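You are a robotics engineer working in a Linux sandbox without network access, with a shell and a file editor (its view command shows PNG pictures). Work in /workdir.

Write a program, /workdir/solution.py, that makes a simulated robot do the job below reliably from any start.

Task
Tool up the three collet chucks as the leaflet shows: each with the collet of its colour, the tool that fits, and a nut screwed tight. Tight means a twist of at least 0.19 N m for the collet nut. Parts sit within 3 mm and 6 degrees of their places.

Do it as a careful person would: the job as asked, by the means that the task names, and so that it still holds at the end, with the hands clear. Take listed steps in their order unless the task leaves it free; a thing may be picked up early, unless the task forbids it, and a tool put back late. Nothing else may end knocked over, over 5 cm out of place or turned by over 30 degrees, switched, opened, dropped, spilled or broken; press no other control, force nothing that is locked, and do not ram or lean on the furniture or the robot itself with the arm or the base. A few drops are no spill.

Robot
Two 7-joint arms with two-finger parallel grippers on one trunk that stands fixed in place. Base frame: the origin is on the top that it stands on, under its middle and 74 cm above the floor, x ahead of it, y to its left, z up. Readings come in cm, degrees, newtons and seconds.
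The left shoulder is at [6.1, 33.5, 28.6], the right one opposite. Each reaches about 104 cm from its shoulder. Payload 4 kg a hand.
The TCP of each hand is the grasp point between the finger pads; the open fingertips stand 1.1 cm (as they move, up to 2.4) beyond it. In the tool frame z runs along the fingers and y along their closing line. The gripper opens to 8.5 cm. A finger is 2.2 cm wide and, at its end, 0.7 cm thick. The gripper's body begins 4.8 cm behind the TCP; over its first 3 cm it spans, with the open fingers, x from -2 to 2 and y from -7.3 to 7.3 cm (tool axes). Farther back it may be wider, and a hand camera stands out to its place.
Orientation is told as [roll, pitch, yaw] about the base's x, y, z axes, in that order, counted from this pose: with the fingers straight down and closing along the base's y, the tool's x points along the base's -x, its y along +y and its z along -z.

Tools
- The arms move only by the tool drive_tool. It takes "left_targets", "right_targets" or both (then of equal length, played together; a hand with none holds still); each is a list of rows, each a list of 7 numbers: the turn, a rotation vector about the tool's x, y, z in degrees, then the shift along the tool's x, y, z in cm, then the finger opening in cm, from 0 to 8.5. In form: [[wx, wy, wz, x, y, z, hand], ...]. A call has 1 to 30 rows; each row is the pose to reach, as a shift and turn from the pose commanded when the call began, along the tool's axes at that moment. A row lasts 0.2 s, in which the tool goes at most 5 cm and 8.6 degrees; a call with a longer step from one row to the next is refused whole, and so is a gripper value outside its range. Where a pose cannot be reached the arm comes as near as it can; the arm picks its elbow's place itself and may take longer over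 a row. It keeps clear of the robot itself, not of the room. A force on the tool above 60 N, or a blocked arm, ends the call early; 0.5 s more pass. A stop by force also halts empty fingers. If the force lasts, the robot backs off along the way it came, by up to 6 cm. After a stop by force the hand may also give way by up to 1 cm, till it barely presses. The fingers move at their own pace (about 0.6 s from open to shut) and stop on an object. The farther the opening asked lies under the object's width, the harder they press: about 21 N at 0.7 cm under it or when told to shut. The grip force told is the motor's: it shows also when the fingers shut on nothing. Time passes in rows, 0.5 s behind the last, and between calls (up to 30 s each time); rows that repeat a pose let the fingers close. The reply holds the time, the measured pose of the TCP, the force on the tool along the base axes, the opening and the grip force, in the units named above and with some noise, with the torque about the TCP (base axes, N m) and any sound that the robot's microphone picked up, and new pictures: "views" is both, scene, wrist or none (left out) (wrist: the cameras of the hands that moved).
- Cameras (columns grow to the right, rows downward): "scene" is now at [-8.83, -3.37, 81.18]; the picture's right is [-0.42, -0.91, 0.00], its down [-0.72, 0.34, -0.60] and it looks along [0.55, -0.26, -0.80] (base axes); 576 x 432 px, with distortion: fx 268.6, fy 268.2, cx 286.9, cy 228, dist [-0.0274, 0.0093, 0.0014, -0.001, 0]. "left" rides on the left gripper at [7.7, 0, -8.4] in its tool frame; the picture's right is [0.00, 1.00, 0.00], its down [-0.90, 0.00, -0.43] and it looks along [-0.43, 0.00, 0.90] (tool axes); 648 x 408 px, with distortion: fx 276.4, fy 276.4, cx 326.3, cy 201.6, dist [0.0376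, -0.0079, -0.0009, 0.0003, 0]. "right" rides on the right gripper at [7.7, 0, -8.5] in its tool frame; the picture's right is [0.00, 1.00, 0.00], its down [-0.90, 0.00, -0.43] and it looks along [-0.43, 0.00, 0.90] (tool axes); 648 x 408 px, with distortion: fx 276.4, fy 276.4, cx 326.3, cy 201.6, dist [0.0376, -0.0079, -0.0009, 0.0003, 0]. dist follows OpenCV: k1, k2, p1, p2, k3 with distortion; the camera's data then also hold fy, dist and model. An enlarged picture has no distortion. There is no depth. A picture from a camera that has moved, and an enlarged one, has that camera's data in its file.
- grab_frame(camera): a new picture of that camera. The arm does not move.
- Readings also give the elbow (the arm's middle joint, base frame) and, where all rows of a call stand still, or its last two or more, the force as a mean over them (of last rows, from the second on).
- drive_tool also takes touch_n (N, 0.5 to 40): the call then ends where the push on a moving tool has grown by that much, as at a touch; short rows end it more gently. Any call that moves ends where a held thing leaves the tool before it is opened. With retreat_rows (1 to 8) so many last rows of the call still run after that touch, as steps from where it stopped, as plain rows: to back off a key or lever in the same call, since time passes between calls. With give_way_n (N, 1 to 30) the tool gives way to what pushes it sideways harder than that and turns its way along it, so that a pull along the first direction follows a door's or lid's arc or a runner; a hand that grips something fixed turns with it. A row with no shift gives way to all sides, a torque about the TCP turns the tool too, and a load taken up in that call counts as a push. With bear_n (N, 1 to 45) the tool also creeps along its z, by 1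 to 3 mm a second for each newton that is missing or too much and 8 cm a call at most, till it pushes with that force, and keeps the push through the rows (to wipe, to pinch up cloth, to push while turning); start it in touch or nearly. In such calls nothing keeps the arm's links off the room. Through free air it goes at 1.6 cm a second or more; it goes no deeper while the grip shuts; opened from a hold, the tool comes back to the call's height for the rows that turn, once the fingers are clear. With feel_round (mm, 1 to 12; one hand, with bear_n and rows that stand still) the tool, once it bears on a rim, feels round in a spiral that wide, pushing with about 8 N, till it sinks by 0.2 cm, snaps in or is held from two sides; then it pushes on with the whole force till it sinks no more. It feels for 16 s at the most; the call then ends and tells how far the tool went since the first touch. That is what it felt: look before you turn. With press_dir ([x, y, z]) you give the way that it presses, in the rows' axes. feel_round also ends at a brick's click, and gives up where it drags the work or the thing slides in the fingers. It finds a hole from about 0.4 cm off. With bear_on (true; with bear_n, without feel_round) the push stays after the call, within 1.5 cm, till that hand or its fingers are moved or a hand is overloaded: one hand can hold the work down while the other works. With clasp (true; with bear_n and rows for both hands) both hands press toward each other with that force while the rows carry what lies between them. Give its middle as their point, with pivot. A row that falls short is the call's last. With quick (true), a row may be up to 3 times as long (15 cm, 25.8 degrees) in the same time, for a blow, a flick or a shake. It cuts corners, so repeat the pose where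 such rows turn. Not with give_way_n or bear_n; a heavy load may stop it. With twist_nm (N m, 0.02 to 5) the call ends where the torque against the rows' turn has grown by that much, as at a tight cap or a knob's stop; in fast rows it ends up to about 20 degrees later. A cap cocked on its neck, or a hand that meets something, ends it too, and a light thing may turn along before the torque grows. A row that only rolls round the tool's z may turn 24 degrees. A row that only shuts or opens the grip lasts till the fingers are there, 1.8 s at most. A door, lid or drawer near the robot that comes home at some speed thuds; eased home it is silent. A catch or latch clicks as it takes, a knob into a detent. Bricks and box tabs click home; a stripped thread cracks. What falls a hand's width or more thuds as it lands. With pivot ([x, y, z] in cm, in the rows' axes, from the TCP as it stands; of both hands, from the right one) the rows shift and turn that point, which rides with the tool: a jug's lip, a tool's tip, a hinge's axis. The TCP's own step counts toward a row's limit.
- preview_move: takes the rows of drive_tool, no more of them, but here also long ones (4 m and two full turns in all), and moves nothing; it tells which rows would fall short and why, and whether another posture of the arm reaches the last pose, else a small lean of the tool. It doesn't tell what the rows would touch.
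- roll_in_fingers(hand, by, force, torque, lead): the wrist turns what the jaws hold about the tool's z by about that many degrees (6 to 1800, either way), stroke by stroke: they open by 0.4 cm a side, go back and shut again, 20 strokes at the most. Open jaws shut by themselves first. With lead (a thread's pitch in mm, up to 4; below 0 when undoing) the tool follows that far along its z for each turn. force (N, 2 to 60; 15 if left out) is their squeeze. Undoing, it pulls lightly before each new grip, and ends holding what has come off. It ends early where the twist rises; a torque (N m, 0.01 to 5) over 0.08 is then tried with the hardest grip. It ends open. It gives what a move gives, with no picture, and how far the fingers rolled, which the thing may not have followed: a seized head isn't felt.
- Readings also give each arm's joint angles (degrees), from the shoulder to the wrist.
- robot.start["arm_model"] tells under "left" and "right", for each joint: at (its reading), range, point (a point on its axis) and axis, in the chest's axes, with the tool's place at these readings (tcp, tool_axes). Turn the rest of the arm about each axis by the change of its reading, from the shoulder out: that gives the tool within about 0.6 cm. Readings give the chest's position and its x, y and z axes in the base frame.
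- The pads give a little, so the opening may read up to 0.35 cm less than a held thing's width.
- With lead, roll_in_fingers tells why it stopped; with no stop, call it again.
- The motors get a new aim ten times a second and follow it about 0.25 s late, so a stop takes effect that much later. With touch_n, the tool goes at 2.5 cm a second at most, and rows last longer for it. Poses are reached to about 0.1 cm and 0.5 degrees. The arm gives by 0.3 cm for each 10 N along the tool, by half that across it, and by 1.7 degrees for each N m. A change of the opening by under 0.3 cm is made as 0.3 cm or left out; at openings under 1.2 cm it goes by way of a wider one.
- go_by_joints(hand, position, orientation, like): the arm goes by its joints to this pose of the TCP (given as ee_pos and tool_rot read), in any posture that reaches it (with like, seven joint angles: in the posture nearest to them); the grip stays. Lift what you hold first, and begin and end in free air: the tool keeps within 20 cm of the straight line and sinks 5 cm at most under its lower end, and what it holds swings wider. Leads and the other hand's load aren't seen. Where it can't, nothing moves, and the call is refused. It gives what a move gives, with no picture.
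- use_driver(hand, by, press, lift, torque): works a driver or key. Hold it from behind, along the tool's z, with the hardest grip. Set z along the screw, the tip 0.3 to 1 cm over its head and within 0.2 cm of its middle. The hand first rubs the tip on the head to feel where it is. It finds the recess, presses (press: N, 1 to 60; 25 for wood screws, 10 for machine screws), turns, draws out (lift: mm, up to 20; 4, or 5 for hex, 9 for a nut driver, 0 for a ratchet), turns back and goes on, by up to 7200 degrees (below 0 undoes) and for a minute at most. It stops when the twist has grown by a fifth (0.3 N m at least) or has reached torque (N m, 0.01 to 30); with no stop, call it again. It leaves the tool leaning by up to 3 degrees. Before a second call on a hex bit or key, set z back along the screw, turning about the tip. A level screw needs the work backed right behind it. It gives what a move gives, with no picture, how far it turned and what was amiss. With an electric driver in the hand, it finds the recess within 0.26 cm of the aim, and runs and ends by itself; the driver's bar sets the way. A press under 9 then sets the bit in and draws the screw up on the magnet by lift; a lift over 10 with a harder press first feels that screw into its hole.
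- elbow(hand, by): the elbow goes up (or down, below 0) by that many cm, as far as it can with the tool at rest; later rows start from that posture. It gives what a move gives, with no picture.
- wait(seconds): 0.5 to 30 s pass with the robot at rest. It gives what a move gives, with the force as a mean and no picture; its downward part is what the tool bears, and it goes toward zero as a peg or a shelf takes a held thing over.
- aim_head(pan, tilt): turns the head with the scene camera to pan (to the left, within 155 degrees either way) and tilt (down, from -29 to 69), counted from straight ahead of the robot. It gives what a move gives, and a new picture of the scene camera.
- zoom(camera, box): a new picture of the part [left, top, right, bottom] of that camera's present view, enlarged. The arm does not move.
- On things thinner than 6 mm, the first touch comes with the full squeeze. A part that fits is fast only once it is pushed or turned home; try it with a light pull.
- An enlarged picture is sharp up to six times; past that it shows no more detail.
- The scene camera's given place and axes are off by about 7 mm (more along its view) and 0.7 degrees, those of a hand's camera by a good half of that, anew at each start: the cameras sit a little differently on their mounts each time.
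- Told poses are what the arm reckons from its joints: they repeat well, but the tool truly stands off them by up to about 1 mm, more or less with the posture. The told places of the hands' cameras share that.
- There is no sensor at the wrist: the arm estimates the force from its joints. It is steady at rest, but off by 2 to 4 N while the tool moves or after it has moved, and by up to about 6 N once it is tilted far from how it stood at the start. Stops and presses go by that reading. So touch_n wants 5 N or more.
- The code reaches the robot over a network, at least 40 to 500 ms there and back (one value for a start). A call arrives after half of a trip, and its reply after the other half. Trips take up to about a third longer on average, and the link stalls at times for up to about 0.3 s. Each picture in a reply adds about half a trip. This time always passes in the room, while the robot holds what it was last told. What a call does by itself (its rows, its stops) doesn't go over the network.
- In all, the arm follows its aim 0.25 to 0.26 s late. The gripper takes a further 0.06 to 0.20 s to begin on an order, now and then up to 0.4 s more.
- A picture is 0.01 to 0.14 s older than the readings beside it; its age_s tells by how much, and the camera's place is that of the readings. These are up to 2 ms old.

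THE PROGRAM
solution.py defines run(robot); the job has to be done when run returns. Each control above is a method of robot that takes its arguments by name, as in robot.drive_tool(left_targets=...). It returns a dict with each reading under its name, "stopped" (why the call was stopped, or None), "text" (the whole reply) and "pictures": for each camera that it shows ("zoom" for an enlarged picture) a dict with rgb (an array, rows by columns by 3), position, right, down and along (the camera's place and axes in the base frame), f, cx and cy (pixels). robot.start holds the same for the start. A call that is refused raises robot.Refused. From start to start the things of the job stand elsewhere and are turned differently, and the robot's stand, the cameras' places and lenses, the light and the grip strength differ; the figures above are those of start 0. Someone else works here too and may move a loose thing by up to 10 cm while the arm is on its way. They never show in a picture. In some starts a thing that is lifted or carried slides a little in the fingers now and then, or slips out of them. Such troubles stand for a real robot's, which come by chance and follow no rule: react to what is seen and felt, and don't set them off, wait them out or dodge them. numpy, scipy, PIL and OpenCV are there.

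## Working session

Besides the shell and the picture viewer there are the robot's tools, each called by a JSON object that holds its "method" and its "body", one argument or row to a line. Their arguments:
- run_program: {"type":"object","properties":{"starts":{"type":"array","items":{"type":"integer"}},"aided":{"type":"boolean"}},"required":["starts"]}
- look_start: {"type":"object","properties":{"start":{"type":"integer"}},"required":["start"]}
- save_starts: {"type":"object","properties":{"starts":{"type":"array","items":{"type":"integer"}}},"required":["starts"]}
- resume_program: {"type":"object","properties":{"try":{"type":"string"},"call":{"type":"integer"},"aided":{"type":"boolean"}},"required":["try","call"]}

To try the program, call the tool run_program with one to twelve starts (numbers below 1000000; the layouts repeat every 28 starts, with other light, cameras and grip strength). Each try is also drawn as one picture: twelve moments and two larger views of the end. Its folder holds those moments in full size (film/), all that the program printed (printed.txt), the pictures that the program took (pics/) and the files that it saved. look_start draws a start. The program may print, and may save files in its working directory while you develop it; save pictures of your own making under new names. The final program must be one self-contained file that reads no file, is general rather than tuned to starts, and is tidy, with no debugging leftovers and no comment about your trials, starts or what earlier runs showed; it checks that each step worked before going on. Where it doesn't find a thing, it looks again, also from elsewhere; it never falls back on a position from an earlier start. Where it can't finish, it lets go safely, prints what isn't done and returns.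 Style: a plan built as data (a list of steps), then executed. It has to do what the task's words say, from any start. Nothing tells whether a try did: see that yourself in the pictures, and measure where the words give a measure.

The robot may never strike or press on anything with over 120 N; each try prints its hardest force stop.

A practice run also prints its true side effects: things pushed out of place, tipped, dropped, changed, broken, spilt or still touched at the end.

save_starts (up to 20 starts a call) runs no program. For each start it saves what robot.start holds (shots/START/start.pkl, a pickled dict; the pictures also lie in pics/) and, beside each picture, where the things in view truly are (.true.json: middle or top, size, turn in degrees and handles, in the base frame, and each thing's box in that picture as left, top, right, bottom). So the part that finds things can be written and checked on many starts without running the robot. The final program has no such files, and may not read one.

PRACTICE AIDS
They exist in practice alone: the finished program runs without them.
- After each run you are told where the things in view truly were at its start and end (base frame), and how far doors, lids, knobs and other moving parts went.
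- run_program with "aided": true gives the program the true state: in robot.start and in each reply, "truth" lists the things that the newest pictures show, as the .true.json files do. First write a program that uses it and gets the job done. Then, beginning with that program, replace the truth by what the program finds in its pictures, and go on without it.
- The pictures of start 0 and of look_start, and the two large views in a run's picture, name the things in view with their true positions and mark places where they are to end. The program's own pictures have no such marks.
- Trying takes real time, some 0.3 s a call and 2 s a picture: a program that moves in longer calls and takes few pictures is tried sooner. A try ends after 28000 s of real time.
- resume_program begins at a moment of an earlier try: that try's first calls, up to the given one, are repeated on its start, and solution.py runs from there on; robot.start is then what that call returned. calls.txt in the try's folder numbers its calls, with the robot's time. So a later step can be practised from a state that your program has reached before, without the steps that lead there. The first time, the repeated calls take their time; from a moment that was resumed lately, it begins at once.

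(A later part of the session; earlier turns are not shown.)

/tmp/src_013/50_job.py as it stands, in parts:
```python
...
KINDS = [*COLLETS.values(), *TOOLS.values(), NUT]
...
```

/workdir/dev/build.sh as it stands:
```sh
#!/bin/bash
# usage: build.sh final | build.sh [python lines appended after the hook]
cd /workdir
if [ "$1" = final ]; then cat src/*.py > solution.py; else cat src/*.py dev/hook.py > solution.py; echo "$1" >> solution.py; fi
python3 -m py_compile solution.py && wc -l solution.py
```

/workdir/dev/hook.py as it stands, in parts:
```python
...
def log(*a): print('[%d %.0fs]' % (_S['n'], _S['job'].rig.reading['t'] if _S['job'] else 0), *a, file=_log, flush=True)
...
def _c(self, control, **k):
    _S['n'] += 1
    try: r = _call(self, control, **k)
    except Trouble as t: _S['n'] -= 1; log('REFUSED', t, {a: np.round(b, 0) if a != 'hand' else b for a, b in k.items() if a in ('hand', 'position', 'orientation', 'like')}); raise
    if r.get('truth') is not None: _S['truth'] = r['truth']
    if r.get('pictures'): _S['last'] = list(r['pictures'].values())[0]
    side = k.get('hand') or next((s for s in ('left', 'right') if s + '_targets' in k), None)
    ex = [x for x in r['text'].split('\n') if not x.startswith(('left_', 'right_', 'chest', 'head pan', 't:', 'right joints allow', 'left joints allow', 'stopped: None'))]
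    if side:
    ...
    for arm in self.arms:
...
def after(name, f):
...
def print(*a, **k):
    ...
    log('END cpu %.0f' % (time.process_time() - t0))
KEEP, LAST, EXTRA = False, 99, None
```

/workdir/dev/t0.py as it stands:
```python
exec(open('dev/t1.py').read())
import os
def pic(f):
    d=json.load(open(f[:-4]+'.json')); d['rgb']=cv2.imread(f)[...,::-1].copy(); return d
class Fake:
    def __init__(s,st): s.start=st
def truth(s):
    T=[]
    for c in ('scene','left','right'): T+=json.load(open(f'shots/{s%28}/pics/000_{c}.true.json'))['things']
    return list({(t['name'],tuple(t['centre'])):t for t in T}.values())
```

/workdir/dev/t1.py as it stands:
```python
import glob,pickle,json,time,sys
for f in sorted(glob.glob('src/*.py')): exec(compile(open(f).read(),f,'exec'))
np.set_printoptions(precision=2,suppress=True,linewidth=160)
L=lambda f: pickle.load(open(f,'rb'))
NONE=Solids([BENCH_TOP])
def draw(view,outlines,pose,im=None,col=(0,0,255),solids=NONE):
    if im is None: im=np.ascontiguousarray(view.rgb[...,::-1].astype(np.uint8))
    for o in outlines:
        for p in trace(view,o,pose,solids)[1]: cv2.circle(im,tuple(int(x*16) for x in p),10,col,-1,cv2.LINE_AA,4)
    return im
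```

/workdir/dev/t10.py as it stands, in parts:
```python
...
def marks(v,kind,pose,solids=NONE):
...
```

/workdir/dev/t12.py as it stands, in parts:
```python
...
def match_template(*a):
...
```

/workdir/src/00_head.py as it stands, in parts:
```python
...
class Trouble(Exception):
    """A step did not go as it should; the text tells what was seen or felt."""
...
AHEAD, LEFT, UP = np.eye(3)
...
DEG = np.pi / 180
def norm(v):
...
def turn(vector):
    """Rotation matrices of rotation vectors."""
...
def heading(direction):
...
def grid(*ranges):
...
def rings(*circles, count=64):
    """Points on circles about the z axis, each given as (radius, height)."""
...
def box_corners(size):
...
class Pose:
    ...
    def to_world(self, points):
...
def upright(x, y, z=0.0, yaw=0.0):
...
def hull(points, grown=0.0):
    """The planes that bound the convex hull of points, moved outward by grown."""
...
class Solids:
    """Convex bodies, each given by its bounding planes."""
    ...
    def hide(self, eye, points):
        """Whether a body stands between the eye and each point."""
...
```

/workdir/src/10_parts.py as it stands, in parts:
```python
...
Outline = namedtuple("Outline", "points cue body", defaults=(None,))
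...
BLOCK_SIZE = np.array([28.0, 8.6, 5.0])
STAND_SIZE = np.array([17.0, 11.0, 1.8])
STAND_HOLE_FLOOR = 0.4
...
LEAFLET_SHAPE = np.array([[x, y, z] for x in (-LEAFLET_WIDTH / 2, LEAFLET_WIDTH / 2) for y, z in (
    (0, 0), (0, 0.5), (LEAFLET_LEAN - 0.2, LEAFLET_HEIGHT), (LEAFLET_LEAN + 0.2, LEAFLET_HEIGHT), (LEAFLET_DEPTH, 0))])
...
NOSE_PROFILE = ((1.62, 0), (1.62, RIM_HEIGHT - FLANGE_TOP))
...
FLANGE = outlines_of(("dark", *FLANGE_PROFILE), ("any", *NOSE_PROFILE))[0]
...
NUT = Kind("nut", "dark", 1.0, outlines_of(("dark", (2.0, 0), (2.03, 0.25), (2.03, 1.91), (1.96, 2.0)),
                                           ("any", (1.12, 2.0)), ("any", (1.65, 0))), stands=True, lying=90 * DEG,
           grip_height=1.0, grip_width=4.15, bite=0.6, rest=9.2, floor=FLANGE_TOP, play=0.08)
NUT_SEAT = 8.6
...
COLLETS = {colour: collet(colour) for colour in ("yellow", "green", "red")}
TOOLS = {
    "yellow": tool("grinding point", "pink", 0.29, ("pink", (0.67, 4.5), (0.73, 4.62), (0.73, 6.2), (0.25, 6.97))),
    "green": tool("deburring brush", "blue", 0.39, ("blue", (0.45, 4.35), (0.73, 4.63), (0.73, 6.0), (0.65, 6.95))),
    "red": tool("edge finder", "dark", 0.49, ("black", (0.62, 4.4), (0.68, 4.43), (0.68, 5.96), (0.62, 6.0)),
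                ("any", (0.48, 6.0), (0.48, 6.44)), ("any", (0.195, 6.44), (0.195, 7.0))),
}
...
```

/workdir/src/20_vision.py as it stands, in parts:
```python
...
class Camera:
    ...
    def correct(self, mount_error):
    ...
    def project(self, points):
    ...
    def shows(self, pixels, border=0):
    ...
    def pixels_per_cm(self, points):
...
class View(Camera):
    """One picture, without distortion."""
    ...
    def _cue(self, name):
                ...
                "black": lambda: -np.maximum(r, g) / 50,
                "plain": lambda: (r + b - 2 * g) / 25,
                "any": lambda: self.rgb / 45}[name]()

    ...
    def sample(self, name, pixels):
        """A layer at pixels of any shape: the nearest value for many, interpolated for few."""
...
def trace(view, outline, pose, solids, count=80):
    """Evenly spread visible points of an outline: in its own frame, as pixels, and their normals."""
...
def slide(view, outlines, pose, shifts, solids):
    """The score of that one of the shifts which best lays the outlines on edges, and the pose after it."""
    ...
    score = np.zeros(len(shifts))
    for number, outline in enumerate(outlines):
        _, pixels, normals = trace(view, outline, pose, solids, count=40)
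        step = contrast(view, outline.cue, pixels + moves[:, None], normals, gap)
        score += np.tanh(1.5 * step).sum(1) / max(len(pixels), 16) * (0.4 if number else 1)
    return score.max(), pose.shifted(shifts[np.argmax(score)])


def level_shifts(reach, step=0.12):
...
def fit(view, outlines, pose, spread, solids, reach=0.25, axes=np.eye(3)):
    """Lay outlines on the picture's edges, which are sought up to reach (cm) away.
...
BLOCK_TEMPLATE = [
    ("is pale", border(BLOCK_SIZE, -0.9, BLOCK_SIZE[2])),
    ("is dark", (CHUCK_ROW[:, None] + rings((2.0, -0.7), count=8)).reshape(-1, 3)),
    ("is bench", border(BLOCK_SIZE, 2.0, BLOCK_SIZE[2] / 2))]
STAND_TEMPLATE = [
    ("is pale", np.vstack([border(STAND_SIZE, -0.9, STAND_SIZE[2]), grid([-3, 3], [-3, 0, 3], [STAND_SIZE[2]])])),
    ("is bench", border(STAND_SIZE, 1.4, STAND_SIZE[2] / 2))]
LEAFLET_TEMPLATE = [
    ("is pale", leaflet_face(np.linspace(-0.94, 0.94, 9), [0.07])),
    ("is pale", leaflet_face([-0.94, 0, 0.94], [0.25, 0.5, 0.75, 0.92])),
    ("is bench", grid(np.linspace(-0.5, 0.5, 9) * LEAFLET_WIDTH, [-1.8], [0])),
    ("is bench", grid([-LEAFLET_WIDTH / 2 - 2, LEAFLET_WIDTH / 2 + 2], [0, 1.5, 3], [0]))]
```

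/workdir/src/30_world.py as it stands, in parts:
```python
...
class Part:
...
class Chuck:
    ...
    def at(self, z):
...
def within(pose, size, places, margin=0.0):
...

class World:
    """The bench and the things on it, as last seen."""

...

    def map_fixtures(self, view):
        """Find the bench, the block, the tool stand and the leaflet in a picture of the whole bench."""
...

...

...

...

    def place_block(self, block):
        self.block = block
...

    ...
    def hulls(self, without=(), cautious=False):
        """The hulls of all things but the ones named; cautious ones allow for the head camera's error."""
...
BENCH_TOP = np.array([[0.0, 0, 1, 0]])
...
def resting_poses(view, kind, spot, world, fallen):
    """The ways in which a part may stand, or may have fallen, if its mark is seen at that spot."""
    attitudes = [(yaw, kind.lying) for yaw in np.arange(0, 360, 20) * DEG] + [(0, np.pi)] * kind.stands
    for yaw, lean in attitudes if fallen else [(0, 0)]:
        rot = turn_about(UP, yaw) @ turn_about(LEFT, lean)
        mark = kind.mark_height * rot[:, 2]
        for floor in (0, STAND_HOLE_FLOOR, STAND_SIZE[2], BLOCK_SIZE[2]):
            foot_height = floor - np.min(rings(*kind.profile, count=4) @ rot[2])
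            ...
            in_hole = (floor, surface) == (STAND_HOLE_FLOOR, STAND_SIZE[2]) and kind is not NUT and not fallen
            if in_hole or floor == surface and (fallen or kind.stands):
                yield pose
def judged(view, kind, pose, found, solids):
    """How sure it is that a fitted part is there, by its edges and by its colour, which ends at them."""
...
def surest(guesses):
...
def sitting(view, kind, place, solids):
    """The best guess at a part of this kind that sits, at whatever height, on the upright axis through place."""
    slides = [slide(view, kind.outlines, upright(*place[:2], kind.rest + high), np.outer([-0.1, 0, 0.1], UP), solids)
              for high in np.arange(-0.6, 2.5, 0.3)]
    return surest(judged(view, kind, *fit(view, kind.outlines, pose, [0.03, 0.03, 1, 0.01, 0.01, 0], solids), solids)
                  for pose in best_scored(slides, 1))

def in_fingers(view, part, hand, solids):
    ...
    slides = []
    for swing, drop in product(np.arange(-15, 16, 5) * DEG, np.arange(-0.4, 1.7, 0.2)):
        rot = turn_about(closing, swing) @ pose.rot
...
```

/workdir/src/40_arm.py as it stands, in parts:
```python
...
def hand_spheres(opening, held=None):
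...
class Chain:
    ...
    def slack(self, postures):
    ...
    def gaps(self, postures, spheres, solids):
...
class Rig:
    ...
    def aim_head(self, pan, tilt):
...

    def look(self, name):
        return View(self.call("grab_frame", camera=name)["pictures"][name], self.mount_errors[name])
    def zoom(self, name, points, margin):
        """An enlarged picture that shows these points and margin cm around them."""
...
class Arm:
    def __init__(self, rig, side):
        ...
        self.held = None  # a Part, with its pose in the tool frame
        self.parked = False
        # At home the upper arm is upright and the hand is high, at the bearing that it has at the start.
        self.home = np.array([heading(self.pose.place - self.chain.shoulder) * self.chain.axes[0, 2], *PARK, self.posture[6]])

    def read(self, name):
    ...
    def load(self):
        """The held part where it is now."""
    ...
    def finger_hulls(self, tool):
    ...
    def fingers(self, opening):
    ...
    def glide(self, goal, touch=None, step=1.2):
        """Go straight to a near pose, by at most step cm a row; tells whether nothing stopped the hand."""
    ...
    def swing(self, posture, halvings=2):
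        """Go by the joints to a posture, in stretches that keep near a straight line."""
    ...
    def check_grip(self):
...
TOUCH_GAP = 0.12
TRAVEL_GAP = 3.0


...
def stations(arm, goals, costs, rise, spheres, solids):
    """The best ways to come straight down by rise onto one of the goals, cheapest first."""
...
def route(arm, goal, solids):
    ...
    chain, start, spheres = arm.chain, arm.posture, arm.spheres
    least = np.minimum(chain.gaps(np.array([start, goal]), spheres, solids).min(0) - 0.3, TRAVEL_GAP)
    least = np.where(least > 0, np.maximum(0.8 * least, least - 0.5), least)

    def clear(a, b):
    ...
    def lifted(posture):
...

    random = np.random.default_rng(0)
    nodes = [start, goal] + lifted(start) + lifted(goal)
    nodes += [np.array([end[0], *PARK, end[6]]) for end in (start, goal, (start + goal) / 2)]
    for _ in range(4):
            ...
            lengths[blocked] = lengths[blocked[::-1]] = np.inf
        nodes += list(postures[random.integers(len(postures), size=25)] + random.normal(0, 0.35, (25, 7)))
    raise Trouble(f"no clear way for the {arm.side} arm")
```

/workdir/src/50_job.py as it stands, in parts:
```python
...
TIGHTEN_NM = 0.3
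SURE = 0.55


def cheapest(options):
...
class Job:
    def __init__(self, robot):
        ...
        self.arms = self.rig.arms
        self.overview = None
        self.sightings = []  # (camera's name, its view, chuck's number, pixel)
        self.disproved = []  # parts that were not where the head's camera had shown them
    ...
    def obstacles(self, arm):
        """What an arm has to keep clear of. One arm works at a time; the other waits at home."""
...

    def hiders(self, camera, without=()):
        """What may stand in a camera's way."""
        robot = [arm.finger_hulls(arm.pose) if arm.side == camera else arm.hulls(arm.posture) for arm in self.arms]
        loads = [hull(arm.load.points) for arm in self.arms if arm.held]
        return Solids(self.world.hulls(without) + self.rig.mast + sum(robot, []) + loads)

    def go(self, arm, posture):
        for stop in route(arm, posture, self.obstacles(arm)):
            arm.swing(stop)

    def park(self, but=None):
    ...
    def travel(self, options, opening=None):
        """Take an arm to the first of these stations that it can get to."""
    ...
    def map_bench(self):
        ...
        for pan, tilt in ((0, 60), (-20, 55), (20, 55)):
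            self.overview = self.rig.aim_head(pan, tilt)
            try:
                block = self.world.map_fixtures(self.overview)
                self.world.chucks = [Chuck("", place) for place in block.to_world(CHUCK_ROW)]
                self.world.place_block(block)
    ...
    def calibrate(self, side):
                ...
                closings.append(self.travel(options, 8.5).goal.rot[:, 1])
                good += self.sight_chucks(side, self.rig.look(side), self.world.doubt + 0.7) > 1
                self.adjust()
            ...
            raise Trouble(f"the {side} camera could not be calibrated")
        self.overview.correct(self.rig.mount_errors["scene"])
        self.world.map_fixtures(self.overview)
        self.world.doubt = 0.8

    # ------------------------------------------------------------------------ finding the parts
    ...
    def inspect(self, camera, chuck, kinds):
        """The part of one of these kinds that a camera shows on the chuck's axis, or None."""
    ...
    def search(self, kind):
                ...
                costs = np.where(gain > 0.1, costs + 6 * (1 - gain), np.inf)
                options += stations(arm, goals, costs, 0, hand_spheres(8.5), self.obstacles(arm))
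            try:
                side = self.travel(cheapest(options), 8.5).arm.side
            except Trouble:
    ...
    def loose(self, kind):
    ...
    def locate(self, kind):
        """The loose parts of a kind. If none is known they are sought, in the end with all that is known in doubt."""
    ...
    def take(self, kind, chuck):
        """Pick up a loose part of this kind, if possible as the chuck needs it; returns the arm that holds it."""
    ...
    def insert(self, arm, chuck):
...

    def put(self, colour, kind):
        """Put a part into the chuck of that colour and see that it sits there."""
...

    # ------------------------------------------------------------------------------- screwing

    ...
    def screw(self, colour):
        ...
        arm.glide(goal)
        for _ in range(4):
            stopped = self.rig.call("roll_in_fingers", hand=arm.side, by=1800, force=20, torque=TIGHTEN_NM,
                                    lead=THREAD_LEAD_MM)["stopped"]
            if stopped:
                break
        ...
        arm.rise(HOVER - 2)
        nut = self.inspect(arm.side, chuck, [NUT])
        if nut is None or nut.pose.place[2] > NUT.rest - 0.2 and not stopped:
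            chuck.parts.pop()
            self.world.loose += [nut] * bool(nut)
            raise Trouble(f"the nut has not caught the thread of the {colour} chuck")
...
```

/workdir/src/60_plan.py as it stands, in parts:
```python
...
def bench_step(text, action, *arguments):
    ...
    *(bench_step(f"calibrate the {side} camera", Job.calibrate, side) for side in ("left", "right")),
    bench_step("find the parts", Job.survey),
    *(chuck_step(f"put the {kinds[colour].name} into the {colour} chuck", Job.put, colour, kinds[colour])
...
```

```bash
cd /workdir && cp -r src /tmp/src_014 && python3 - <<'EOF'
import re
def sub(f,a,b,n=1):
    s=open(f).read(); assert s.count(a)>=1,(f,a); s=s.replace(a,b) if n==0 else s.replace(a,b,n); open(f,'w').write(s)
W='src/30_world.py'; J='src/50_job.py'; A='src/40_arm.py'; P='src/60_plan.py'
s=open(W).read()
a=s.index('    def map_fixtures'); b=s.index('    def place_block')
s=s[:a]+'''    def map_fixtures(self, view, robot):
        """Find the bench, the tool stand and the leaflet in a picture of the whole bench; returns the block's pose."""
        xs, ys = np.arange(-30, 130, 1.5), np.arange(-90, 90, 1.5)
        places = grid(xs, ys, [0])
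        pixels = view.project(places)
        green = ((view.sample("is bench", pixels) > 0.5) & view.shows(pixels)).reshape(len(xs), -1)
        green = ndimage.binary_opening(green, np.ones((3, 3)))
        labels = ndimage.label(green)[0]
        top = (green & (np.bincount(labels.ravel())[labels] > 150)).ravel()
        if not top.any():
            raise Trouble("the bench is not in view")
        middle, size, angle = cv2.minAreaRect(places[top, :2].astype(np.float32))
        self.bench, self.bench_size = upright(*middle, 0, angle * DEG), np.array(size)
        covered = ndimage.binary_dilation(~green, iterations=2).ravel()
        places = places[within(self.bench, self.bench_size, places, -2) & covered]

        def matched(name, template, places, facing=None):
            score, pose = match_template(view, template, places, facing)
            if score < 0.55:
                raise Trouble(f"the {name} is not in view")
            return pose

        block = matched("block", BLOCK_TEMPLATE, places)
        free = ~within(block, BLOCK_SIZE, places, 4) & ~robot.hide(view.pose.place, places + UP)
        stand = matched("tool stand", STAND_TEMPLATE, places[free])
        leaflet = matched("leaflet", LEAFLET_TEMPLATE, places, block.place)
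        self.stand = fit_fixture(view, stand, box_corners(STAND_SIZE), robot)
        self.leaflet = fit_fixture(view, leaflet, LEAFLET_SHAPE, robot)
        return block

'''+s[b:]
s=s.replace('''class World:
''','''def fit_fixture(view, pose, corners, solids):
    return fit(view, [Outline(corners, "plain")], pose, [1, 1, 0, 0, 0, 0.05], solids, 1.5)[0]


class World:
''')
s=s.replace('''+ [(0, np.pi)] * kind.stands
''','''+ [(0, np.pi)]
''')
s=s.replace('''        for floor in (0, STAND_HOLE_FLOOR, STAND_SIZE[2], BLOCK_SIZE[2]):''','''        for floor in (0, STAND_HOLE_FLOOR, STAND_SIZE[2], BLOCK_SIZE[2]):''')
s=s.replace('''            if in_hole or floor == surface and (fallen or kind.stands):''','''            if in_hole or floor == surface:''')
open(W,'w').write(s)

sub(J,'''    def hiders(self, camera, without=()):
        """What may stand in a camera's way."""
        robot = [arm.finger_hulls(arm.pose) if arm.side == camera else arm.hulls(arm.posture) for arm in self.arms]
        loads = [hull(arm.load.points) for arm in self.arms if arm.held]
        return Solids(self.world.hulls(without) + self.rig.mast + sum(robot, []) + loads)
''','''    def hiders(self, camera, without=()):
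        """What may stand in a camera's way."""
        return Solids(self.world.hulls(without) + self.rig.hulls(camera))
''')
sub(A,'''    def look(self, name):''','''    def hulls(self, camera):
        """The parts of the robot that may stand in a camera's way, and what it holds."""
        arms = [arm.finger_hulls(arm.pose) if arm.side == camera else arm.hulls(arm.posture) for arm in self.arms]
        return self.mast + sum(arms, []) + [hull(arm.load.points) for arm in self.arms if arm.held]

    def look(self, name):''')
sub(J,'''            self.overview = self.rig.aim_head(pan, tilt)
            try:
                block = self.world.map_fixtures(self.overview)
''','''            overview = self.rig.aim_head(pan, tilt)
            try:
                block = self.world.map_fixtures(overview, Solids(self.rig.hulls("scene")))
''')
sub(J,"        self.overview = None\n","")
sub(J,'''        self.overview.correct(self.rig.mount_errors["scene"])
        self.world.map_fixtures(self.overview)
        self.world.doubt = 0.8
''','''
    def measure_fixtures(self):
        """Map the fixtures anew, now that the head's camera is calibrated."""
        self.park()
        world, corners = self.world, box_corners(STAND_SIZE)
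        world.map_fixtures(self.rig.look("scene"), Solids(self.rig.hulls("scene")))
        view = self.rig.zoom("scene", world.stand.to_world(corners), 3)
        world.stand = fit_fixture(view, world.stand, corners, self.hiders("scene", without=["stand"]))
        world.doubt = 0.8
''')
sub(P,'''    bench_step("find the parts", Job.survey),''','''    bench_step("measure the fixtures", Job.measure_fixtures),
    bench_step("find the parts", Job.survey),''')
sub(J,"self.world.doubt + 0.7) > 1","self.world.doubt + 0.5) > 1")
# search: keep well clear
sub(J,'''                options += stations(arm, goals, costs, 0, hand_spheres(8.5), self.obstacles(arm))
            try:
                side = self.travel(cheapest(options), 8.5).arm.side''','''                options += stations(arm, goals, costs, 0, ROOMY_HAND, self.obstacles(arm))
            try:
                side = self.travel(cheapest(option for option in options if option.cost < 12), 8.5).arm.side''')
sub(J,'''SURE = 0.55
''','''SURE = 0.55
ROOMY_HAND = hand_spheres(8.5) + [0, 0, 0, 3.5]
''')
# route
sub(A,'''    least = np.minimum(chain.gaps(np.array([start, goal]), spheres, solids).min(0) - 0.3, TRAVEL_GAP)
    least = np.where(least > 0, np.maximum(0.8 * least, least - 0.5), least)
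''','''    least = chain.gaps(np.array([start, goal]), spheres, solids).min(0) - 0.3
    least = np.where(least > 0, np.maximum(0.8 * least, least - 0.5), least)
''')
sub(A,'''    random = np.random.default_rng(0)
    nodes = [start, goal] + lifted(start) + lifted(goal)
''','''    nodes = [start, goal] + lifted(start) + lifted(goal) + arm.trail[-5:]
''')
sub(A,'''    for _ in range(4):
        postures = np.array(nodes)
        postures = postures[np.all(chain.gaps(postures, spheres, solids) >= least, 1) & (chain.slack(postures) > 0)]
''','''    for gap in TRAVEL_GAPS:
        postures, least = np.array(nodes), np.minimum(least, gap)
        good = np.all(chain.gaps(postures, spheres, solids) >= least, 1) & (chain.slack(postures) > 0)
        postures = np.vstack([postures[:2], postures[2:][good[2:]]])
''')
sub(A,'''postures[random.integers(len(postures), size=25)] + random.normal(0, 0.35, (25, 7)))''','''RANDOM.choice(postures, 25) + RANDOM.normal(0, 0.35, (25, 7)))''')
sub(A,"TRAVEL_GAP = 3.0\n","TRAVEL_GAPS = (2.5, 2.5, 2.0, 1.5, 1.0)\nRANDOM = np.random.default_rng(0)\n")
sub(A,'''        self.parked = False
        # At home''','''        self.parked = False
        self.trail = []  # the postures from which it has set out
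        # At home''')
sub(J,'''            arm.swing(stop)
''','''            arm.trail.append(arm.posture)
            arm.swing(stop)
''')
EOF
cat > dev/t14.py <<'EOF'
exec(open('dev/t0.py').read())
def ctx(f):
    d=L(f); r=d['read']; cp=np.array(d['pic']['position']); side='scene' if cp[2]>70 else min(('left','right'),key=lambda s:norm(np.array(r[s+'_ee_pos'])-cp))
    v=View(d['pic'],d['errs'][side]); return d,v,side
rows=[]
for f in sorted(glob.glob('runs/01[34]_*/k*insp.pkl')):
    if 'start15' in f and int(f.split('/k')[1][:-9])>100: continue
    d,v,side=ctx(f)
    kind=next(k for k in KINDS if k.name==d['keep'])
    # the chuck in the middle of the picture
    C=[t for t in d['truth'] if 'collet' in t['name'] and 'nut' not in t['name'] and t['centre'][2]>8]
    if not C: continue
    c=min(C,key=lambda t:norm(v.project(np.array(t['centre']))-v.size/2))
    if norm(v.project(np.array(c['centre']))-v.size/2)>120: continue
    xy=np.array(c['centre'][:2]); on=[t for t in d['truth'] if norm(np.array(t['centre'][:2])-xy)<.5]
    pose=slide(v,[FLANGE],Pose(np.append(xy,6.77)),level_shifts(.6,.1),NONE)[1]; pose=fit(v,[FLANGE],pose,[1,1,0,0,0,0],NONE)[0]
    rows.append((f,side,pose.place,on,d['pic'],d['errs'][side]))
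pickle.dump(rows,open('/tmp/insp.pkl','wb')); print(len(rows),sum(r[1]=='scene' for r in rows))
EOF
python3 dev/t14.py
cat > dev/t15.py <<'EOF'
exec(open('dev/t0.py').read())
from collections import defaultdict
R=defaultdict(list)
for f,side,place,on,p,e in L('/tmp/insp.pkl'):
    v=View(p,e); cam='head' if side=='scene' else 'hand'
    have={k:t for k in KINDS for t in on if t['name'].endswith(k.name)}
    top=max(have,key=KINDS.index)
    for k in [top]+([NUT] if top is not NUT else [])+(list(TOOLS.values()) if top in COLLETS.values() else []):
        hs=[BENCH_TOP,hull(place+rings(*NOSE_PROFILE))]+[hull(Part(q,upright(*place[:2],t['centre'][2]-q.length/2)).points) for q,t in have.items() if q is not k]
        s,pt=sitting(v,k,place,Solids(hs))
        if k is top: R[cam,k.name.split()[-1]].append((s,pt.middle[2]-have[k]['centre'][2] if pt else 9))
        else: R[cam,'false '+k.name.split()[-1]].append((s,0))
for k,x in sorted(R.items()):
    x=np.array(x); print(k,len(x),'sure',np.sort(x[:,0])[[0,len(x)//2,-1]],'dz',np.sort(x[:,1])[[0,len(x)//2,-1]])
EOF
python3 dev/t15.py
```

```text
112 25
('hand', 'brush') 8 sure [0.66 0.67 0.69] dz [-0.53  0.02  0.06]
('hand', 'collet') 26 sure [0.94 0.98 1.  ] dz [-0.19  0.04  0.26]
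('hand', 'false brush') 26 sure [0.   0.05 0.08] dz [0. 0. 0.]
('hand', 'false finder') 26 sure [-0.09  0.11  0.24] dz [0. 0. 0.]
('hand', 'false nut') 49 sure [-0.1  -0.02  0.15] dz [0. 0. 0.]
('hand', 'false point') 26 sure [0.   0.   0.07] dz [0. 0. 0.]
('hand', 'finder') 8 sure [0.46 0.66 0.86] dz [-0.92 -0.17  0.07]
('hand', 'nut') 38 sure [0.55 0.76 0.88] dz [-0.24  0.03  0.14]
('hand', 'point') 7 sure [0.7 0.7 0.7] dz [-0.33  0.08  0.15]
('head', 'brush') 6 sure [0.7 0.7 0.7] dz [-0.05  0.03  0.04]
('head', 'collet') 11 sure [0.89 0.99 1.  ] dz [-0.    0.07  0.09]
('head', 'false brush') 11 sure [0.   0.08 0.1 ] dz [0. 0. 0.]
('head', 'false finder') 11 sure [0.03 0.19 0.24] dz [0. 0. 0.]
('head', 'false nut') 25 sure [-0.1   0.14  0.22] dz [0. 0. 0.]
('head', 'false point') 11 sure [0. 0. 0.] dz [0. 0. 0.]
('head', 'finder') 2 sure [0.31 0.74 0.74] dz [-0.52 -0.51 -0.51]
('head', 'point') 6 sure [0.7 0.7 0.7] dz [-0.06  0.09  0.1 ]
```

```bash
cd /workdir && cat > dev/t16.py <<'EOF'
exec(open('dev/t0.py').read())
exec('def marks'+open('dev/t10.py').read().split('def marks')[1].split('if __name__')[0])
out=[]; k=TOOLS['red']
for f,side,place,on,p,e in L('/tmp/insp.pkl'):
    t=[t for t in on if 'edge' in t['name']]
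    if not t or any('nut' in t['name'] for t in on): continue
    v=View(p,e); S=Solids([BENCH_TOP,hull(place+rings(*NOSE_PROFILE)),hull(Part(COLLETS['red'],upright(*place[:2],7.2)).points)])
    pose=upright(*place[:2],t[0]['centre'][2]-3.5); s,pt=sitting(v,k,place,S)
    c=v.project(pose.to_world([0,0,5.5])).astype(int); h=int(2.2*v.pixels_per_cm(pose.place+5*UP))
    im=marks(v,k,pose,S)[max(c[1]-h,0):c[1]+h,c[0]-h:c[0]+h]
    n='/tmp/%s_%.2f_%.2f.png'%(side[0]+f.split('start')[1].split('/')[0],s,pt.pose.place[2]-pose.place[2]); cv2.imwrite(n,im); out.append(n)
os.system('python3 dev/mont.py /tmp/m.png 5 300 '+' '.join(out[:10]))
EOF
python3 dev/t16.py
```

```text
(no output)
```

View /tmp/m.png

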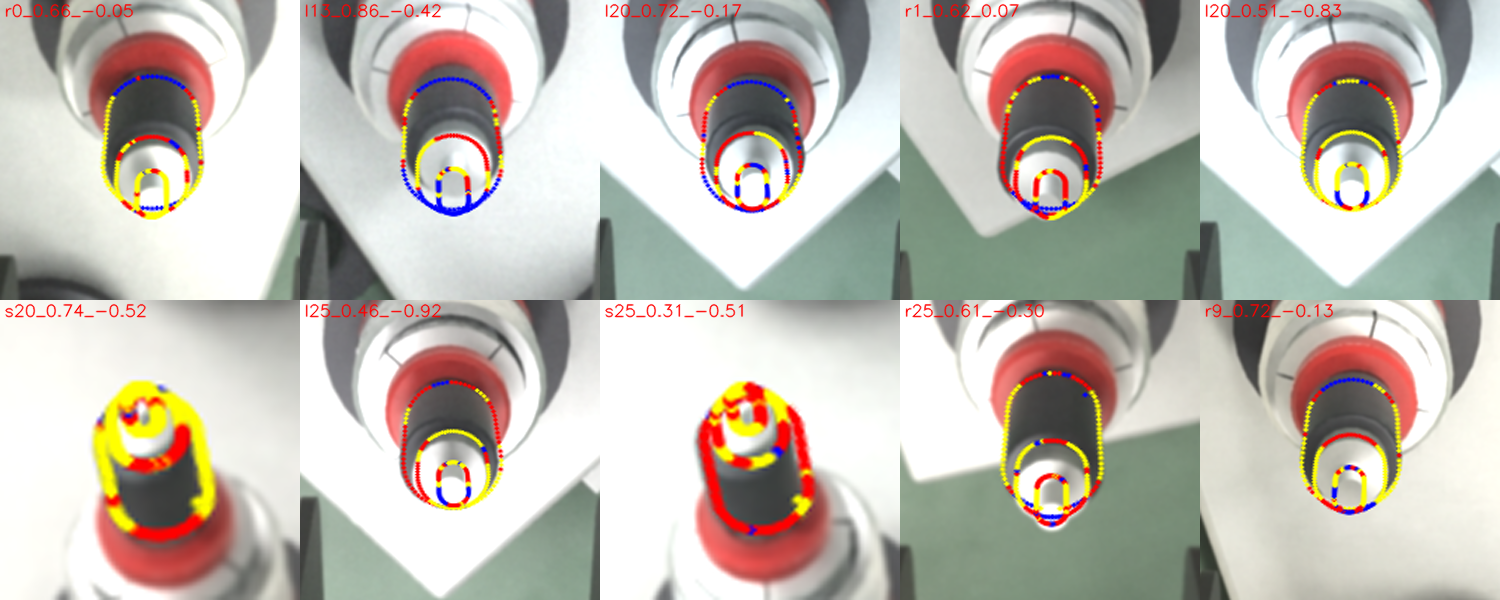

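```bash
cd /workdir && cat > dev/sub.py <<'EOF'
def sub(f,a,b,n=1):
    s=open(f).read(); assert s.count(a)>=1,(f,a); s=s.replace(a,b) if n==0 else s.replace(a,b,n); open(f,'w').write(s)
def between(f,a,b,new):
    s=open(f).read(); i=s.index(a); j=s.index(b,i+1) if b else len(s); open(f,'w').write(s[:i]+new+s[j:])
H='src/00_head.py'; PA='src/10_parts.py'; V='src/20_vision.py'; W='src/30_world.py'; J='src/50_job.py'; A='src/40_arm.py'; P='src/60_plan.py'
EOF
python3 - <<'EOF'
exec(open('dev/sub.py').read())
sub(PA,'''                ("any", (0.48, 6.0), (0.48, 6.44)), ("any", (0.195, 6.44), (0.195, 7.0))),''','''                ("bright", (0.48, 6.01)), ("any", (0.48, 6.0), (0.48, 6.44)), ("any", (0.195, 6.44), (0.195, 7.0))),''')
sub(V,'''                "plain": lambda''','''                "bright": lambda: np.maximum(r, g) / 50,
                "plain": lambda''')
sub(V,"max(len(pixels), 16) * (0.4 if number else 1)","max(len(pixels), 16) * (0.4 if outline.cue == \"any\" else 1)")
sub(V,"    for number, outline in enumerate(outlines):\n        _, pixels, normals = trace(view, outline, pose, solids, count=40)","    for outline in outlines:\n        _, pixels, normals = trace(view, outline, pose, solids, count=40)")
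sub(W,'''    slides = [slide(view, kind.outlines, upright(*place[:2], kind.rest + high), np.outer([-0.1, 0, 0.1], UP), solids)
              for high in np.arange(-0.6, 2.5, 0.3)]
    return surest(judged(view, kind, *fit(view, kind.outlines, pose, [0.03, 0.03, 1, 0.01, 0.01, 0], solids), solids)
''','''    slides = [slide(view, kind.outlines, upright(*place[:2], height), np.outer([-0.1, 0, 0.1], UP), solids)
              for height in np.arange(NUT_SEAT if kind is NUT else kind.rest, kind.rest + 2.5, 0.3)]
    spread = [0.03, 0.03, 0.3, 0.01, 0.01, 0]
    return surest(judged(view, kind, *fit(view, kind.outlines, pose, spread, solids, 0.15), solids)
''')
EOF
python3 dev/t15.py
```

```text
('hand', 'brush') 8 sure [0.66 0.68 0.69] dz [-0.49  0.02  0.06]
('hand', 'collet') 26 sure [0.93 0.97 1.  ] dz [-0.18  0.04  0.26]
('hand', 'false brush') 26 sure [0.   0.05 0.08] dz [0. 0. 0.]
('hand', 'false finder') 26 sure [0.   0.09 0.24] dz [0. 0. 0.]
('hand', 'false nut') 49 sure [-0.11 -0.03  0.14] dz [0. 0. 0.]
('hand', 'false point') 26 sure [0.   0.   0.07] dz [0. 0. 0.]
('hand', 'finder') 8 sure [0.4  0.7  0.74] dz [-0.15  0.06  0.14]
('hand', 'nut') 38 sure [0.55 0.76 0.88] dz [-0.24  0.03  0.14]
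('hand', 'point') 7 sure [0.7 0.7 0.7] dz [-0.32  0.09  0.16]
('head', 'brush') 6 sure [0.7 0.7 0.7] dz [-0.05  0.04  0.04]
('head', 'collet') 11 sure [0.91 0.99 1.  ] dz [-0.01  0.07  0.09]
('head', 'false brush') 11 sure [0.   0.09 0.1 ] dz [0. 0. 0.]
('head', 'false finder') 11 sure [0.03 0.2  0.23] dz [0. 0. 0.]
('head', 'false nut') 25 sure [-0.01  0.14  0.22] dz [0. 0. 0.]
('head', 'false point') 11 sure [0. 0. 0.] dz [0. 0. 0.]
('head', 'finder') 2 sure [0.66 0.67 0.67] dz [-0.02  0.01  0.01]
('head', 'point') 6 sure [0.7 0.7 0.7] dz [-0.06  0.1   0.1 ]
```

```bash
cd /workdir && python3 - <<'EOF'
exec(open('dev/sub.py').read())
sub(W,"spread = [0.03, 0.03, 0.3, 0.01, 0.01, 0]","spread = [0.05, 0.05, 0.3, 0.01, 0.01, 0]")
sub(W,"fit(view, kind.outlines, pose, spread, solids, 0.15), solids)","fit(view, kind.outlines, pose, spread, solids, 0.2), solids)")
between(J,'    def put(self, colour, kind):','    # ------------------------------------------------------------------------------- screwing','''    def examine(self, arm, chuck, height):
        """The chuck's last part as it is seen now, or None. If it seems above that height, the head looks too."""
        kinds = [chuck.parts[-1].kind]
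        part = self.inspect(arm.side, chuck, kinds)
        if part and part.pose.place[2] < height + 0.2:
            return part
        self.park()
        return self.inspect("scene", chuck, kinds) or part

    def put(self, colour, kind):
        """Put a part into the chuck of that colour and see that it sits there."""
        chuck = self.chuck(colour)
        seated = Part(kind, Pose(chuck.at(kind.rest)))
        for part in self.locate(kind):
            if norm(part.mark - seated.mark) < 0.3:
                self.world.loose.remove(part)
                return chuck.parts.append(seated)
        arm = self.take(kind, chuck)
        self.insert(arm, chuck)
        chuck.parts.append(seated)
        part = self.examine(arm, chuck, kind.rest)
        if part is None or part.pose.place[2] > kind.rest + 0.3:
            chuck.parts.pop()
            self.world.loose += [part] if part else []
            raise Trouble(f"the {kind.name} is not seated in the {colour} chuck")

''')
sub(J,"nut = self.inspect(arm.side, chuck, [NUT])","nut = self.examine(arm, chuck, NUT_SEAT)")
sub(J,"self.world.loose += [nut] * bool(nut)","self.world.loose += [nut] if nut else []")
sub(W,"np.arange(-0.4, 1.7, 0.2)","np.arange(-0.8, 1.7, 0.2)")
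h='dev/hook.py'
sub(h,"    _S['n'] += 1\n","    _S['n'] += 1\n    if _S['n'] > CAP: raise RuntimeError('call cap')\n")
sub(h,"KEEP, LAST, EXTRA = False, 99, None","""KEEP, LAST, EXTRA, CAP, DROP, DROP2 = False, 99, None, 700, 0, 0
after('measure_fixtures', lambda j, r: log('FIX stand', j.world.stand.place, heading(j.world.stand.rot[:, 0]) / DEG))
_rng = np.random.default_rng(int(time.time() * 1000) % 100000); _dropped = []
def _drop(job, arm, far):
    key = (arm.held.kind, sum(len(c.parts) for c in job.world.chucks))
    if key in _dropped: return
    _dropped.append(key); log('FORCED DROP', arm.held.kind.name)
    d = _rng.uniform(-1, 1, 2) * far
    arm.glide(Pose(arm.pose.place + [*d, 0], turn(_rng.normal(0, 5, 3) * DEG) @ arm.pose.rot))
    arm.fingers(arm.held.kind.grip_width + 1); arm.fingers(0); arm.check_grip()
_take = Job.take
def _t(self, kind, chuck):
    arm = _take(self, kind, chuck)
    if _rng.random() < DROP: _drop(self, arm, 1.5)
    return arm
Job.take = _t
_align = Job.align
def _a(self, arm, chuck, height):
    if _rng.random() < DROP2 and arm.load.pose.place[2] > height + 1: _drop(self, arm, 3)
    return _align(self, arm, chuck, height)
Job.align = _a
""")
EOF
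python3 dev/t15.py | grep -v false; dev/build.sh "KEEP=True"
```

```text
('hand', 'brush') 8 sure [0.66 0.68 0.69] dz [-0.39  0.03  0.07]
('hand', 'collet') 26 sure [0.93 0.98 1.  ] dz [-0.18  0.05  0.25]
('hand', 'finder') 8 sure [0.65 0.72 0.86] dz [-0.31  0.12  0.16]
('hand', 'nut') 38 sure [0.61 0.76 0.88] dz [-0.25  0.06  0.15]
('hand', 'point') 7 sure [0.7 0.7 0.7] dz [-0.27  0.12  0.16]
('head', 'brush') 6 sure [0.7 0.7 0.7] dz [-0.05  0.05  0.05]
('head', 'collet') 11 sure [0.89 0.99 1.  ] dz [-0.02  0.06  0.09]
('head', 'finder') 2 sure [0.65 0.65 0.65] dz [-0.02  0.    0.  ]
('head', 'point') 6 sure [0.7 0.7 0.7] dz [-0.06  0.1   0.1 ]
1843 solution.py
```

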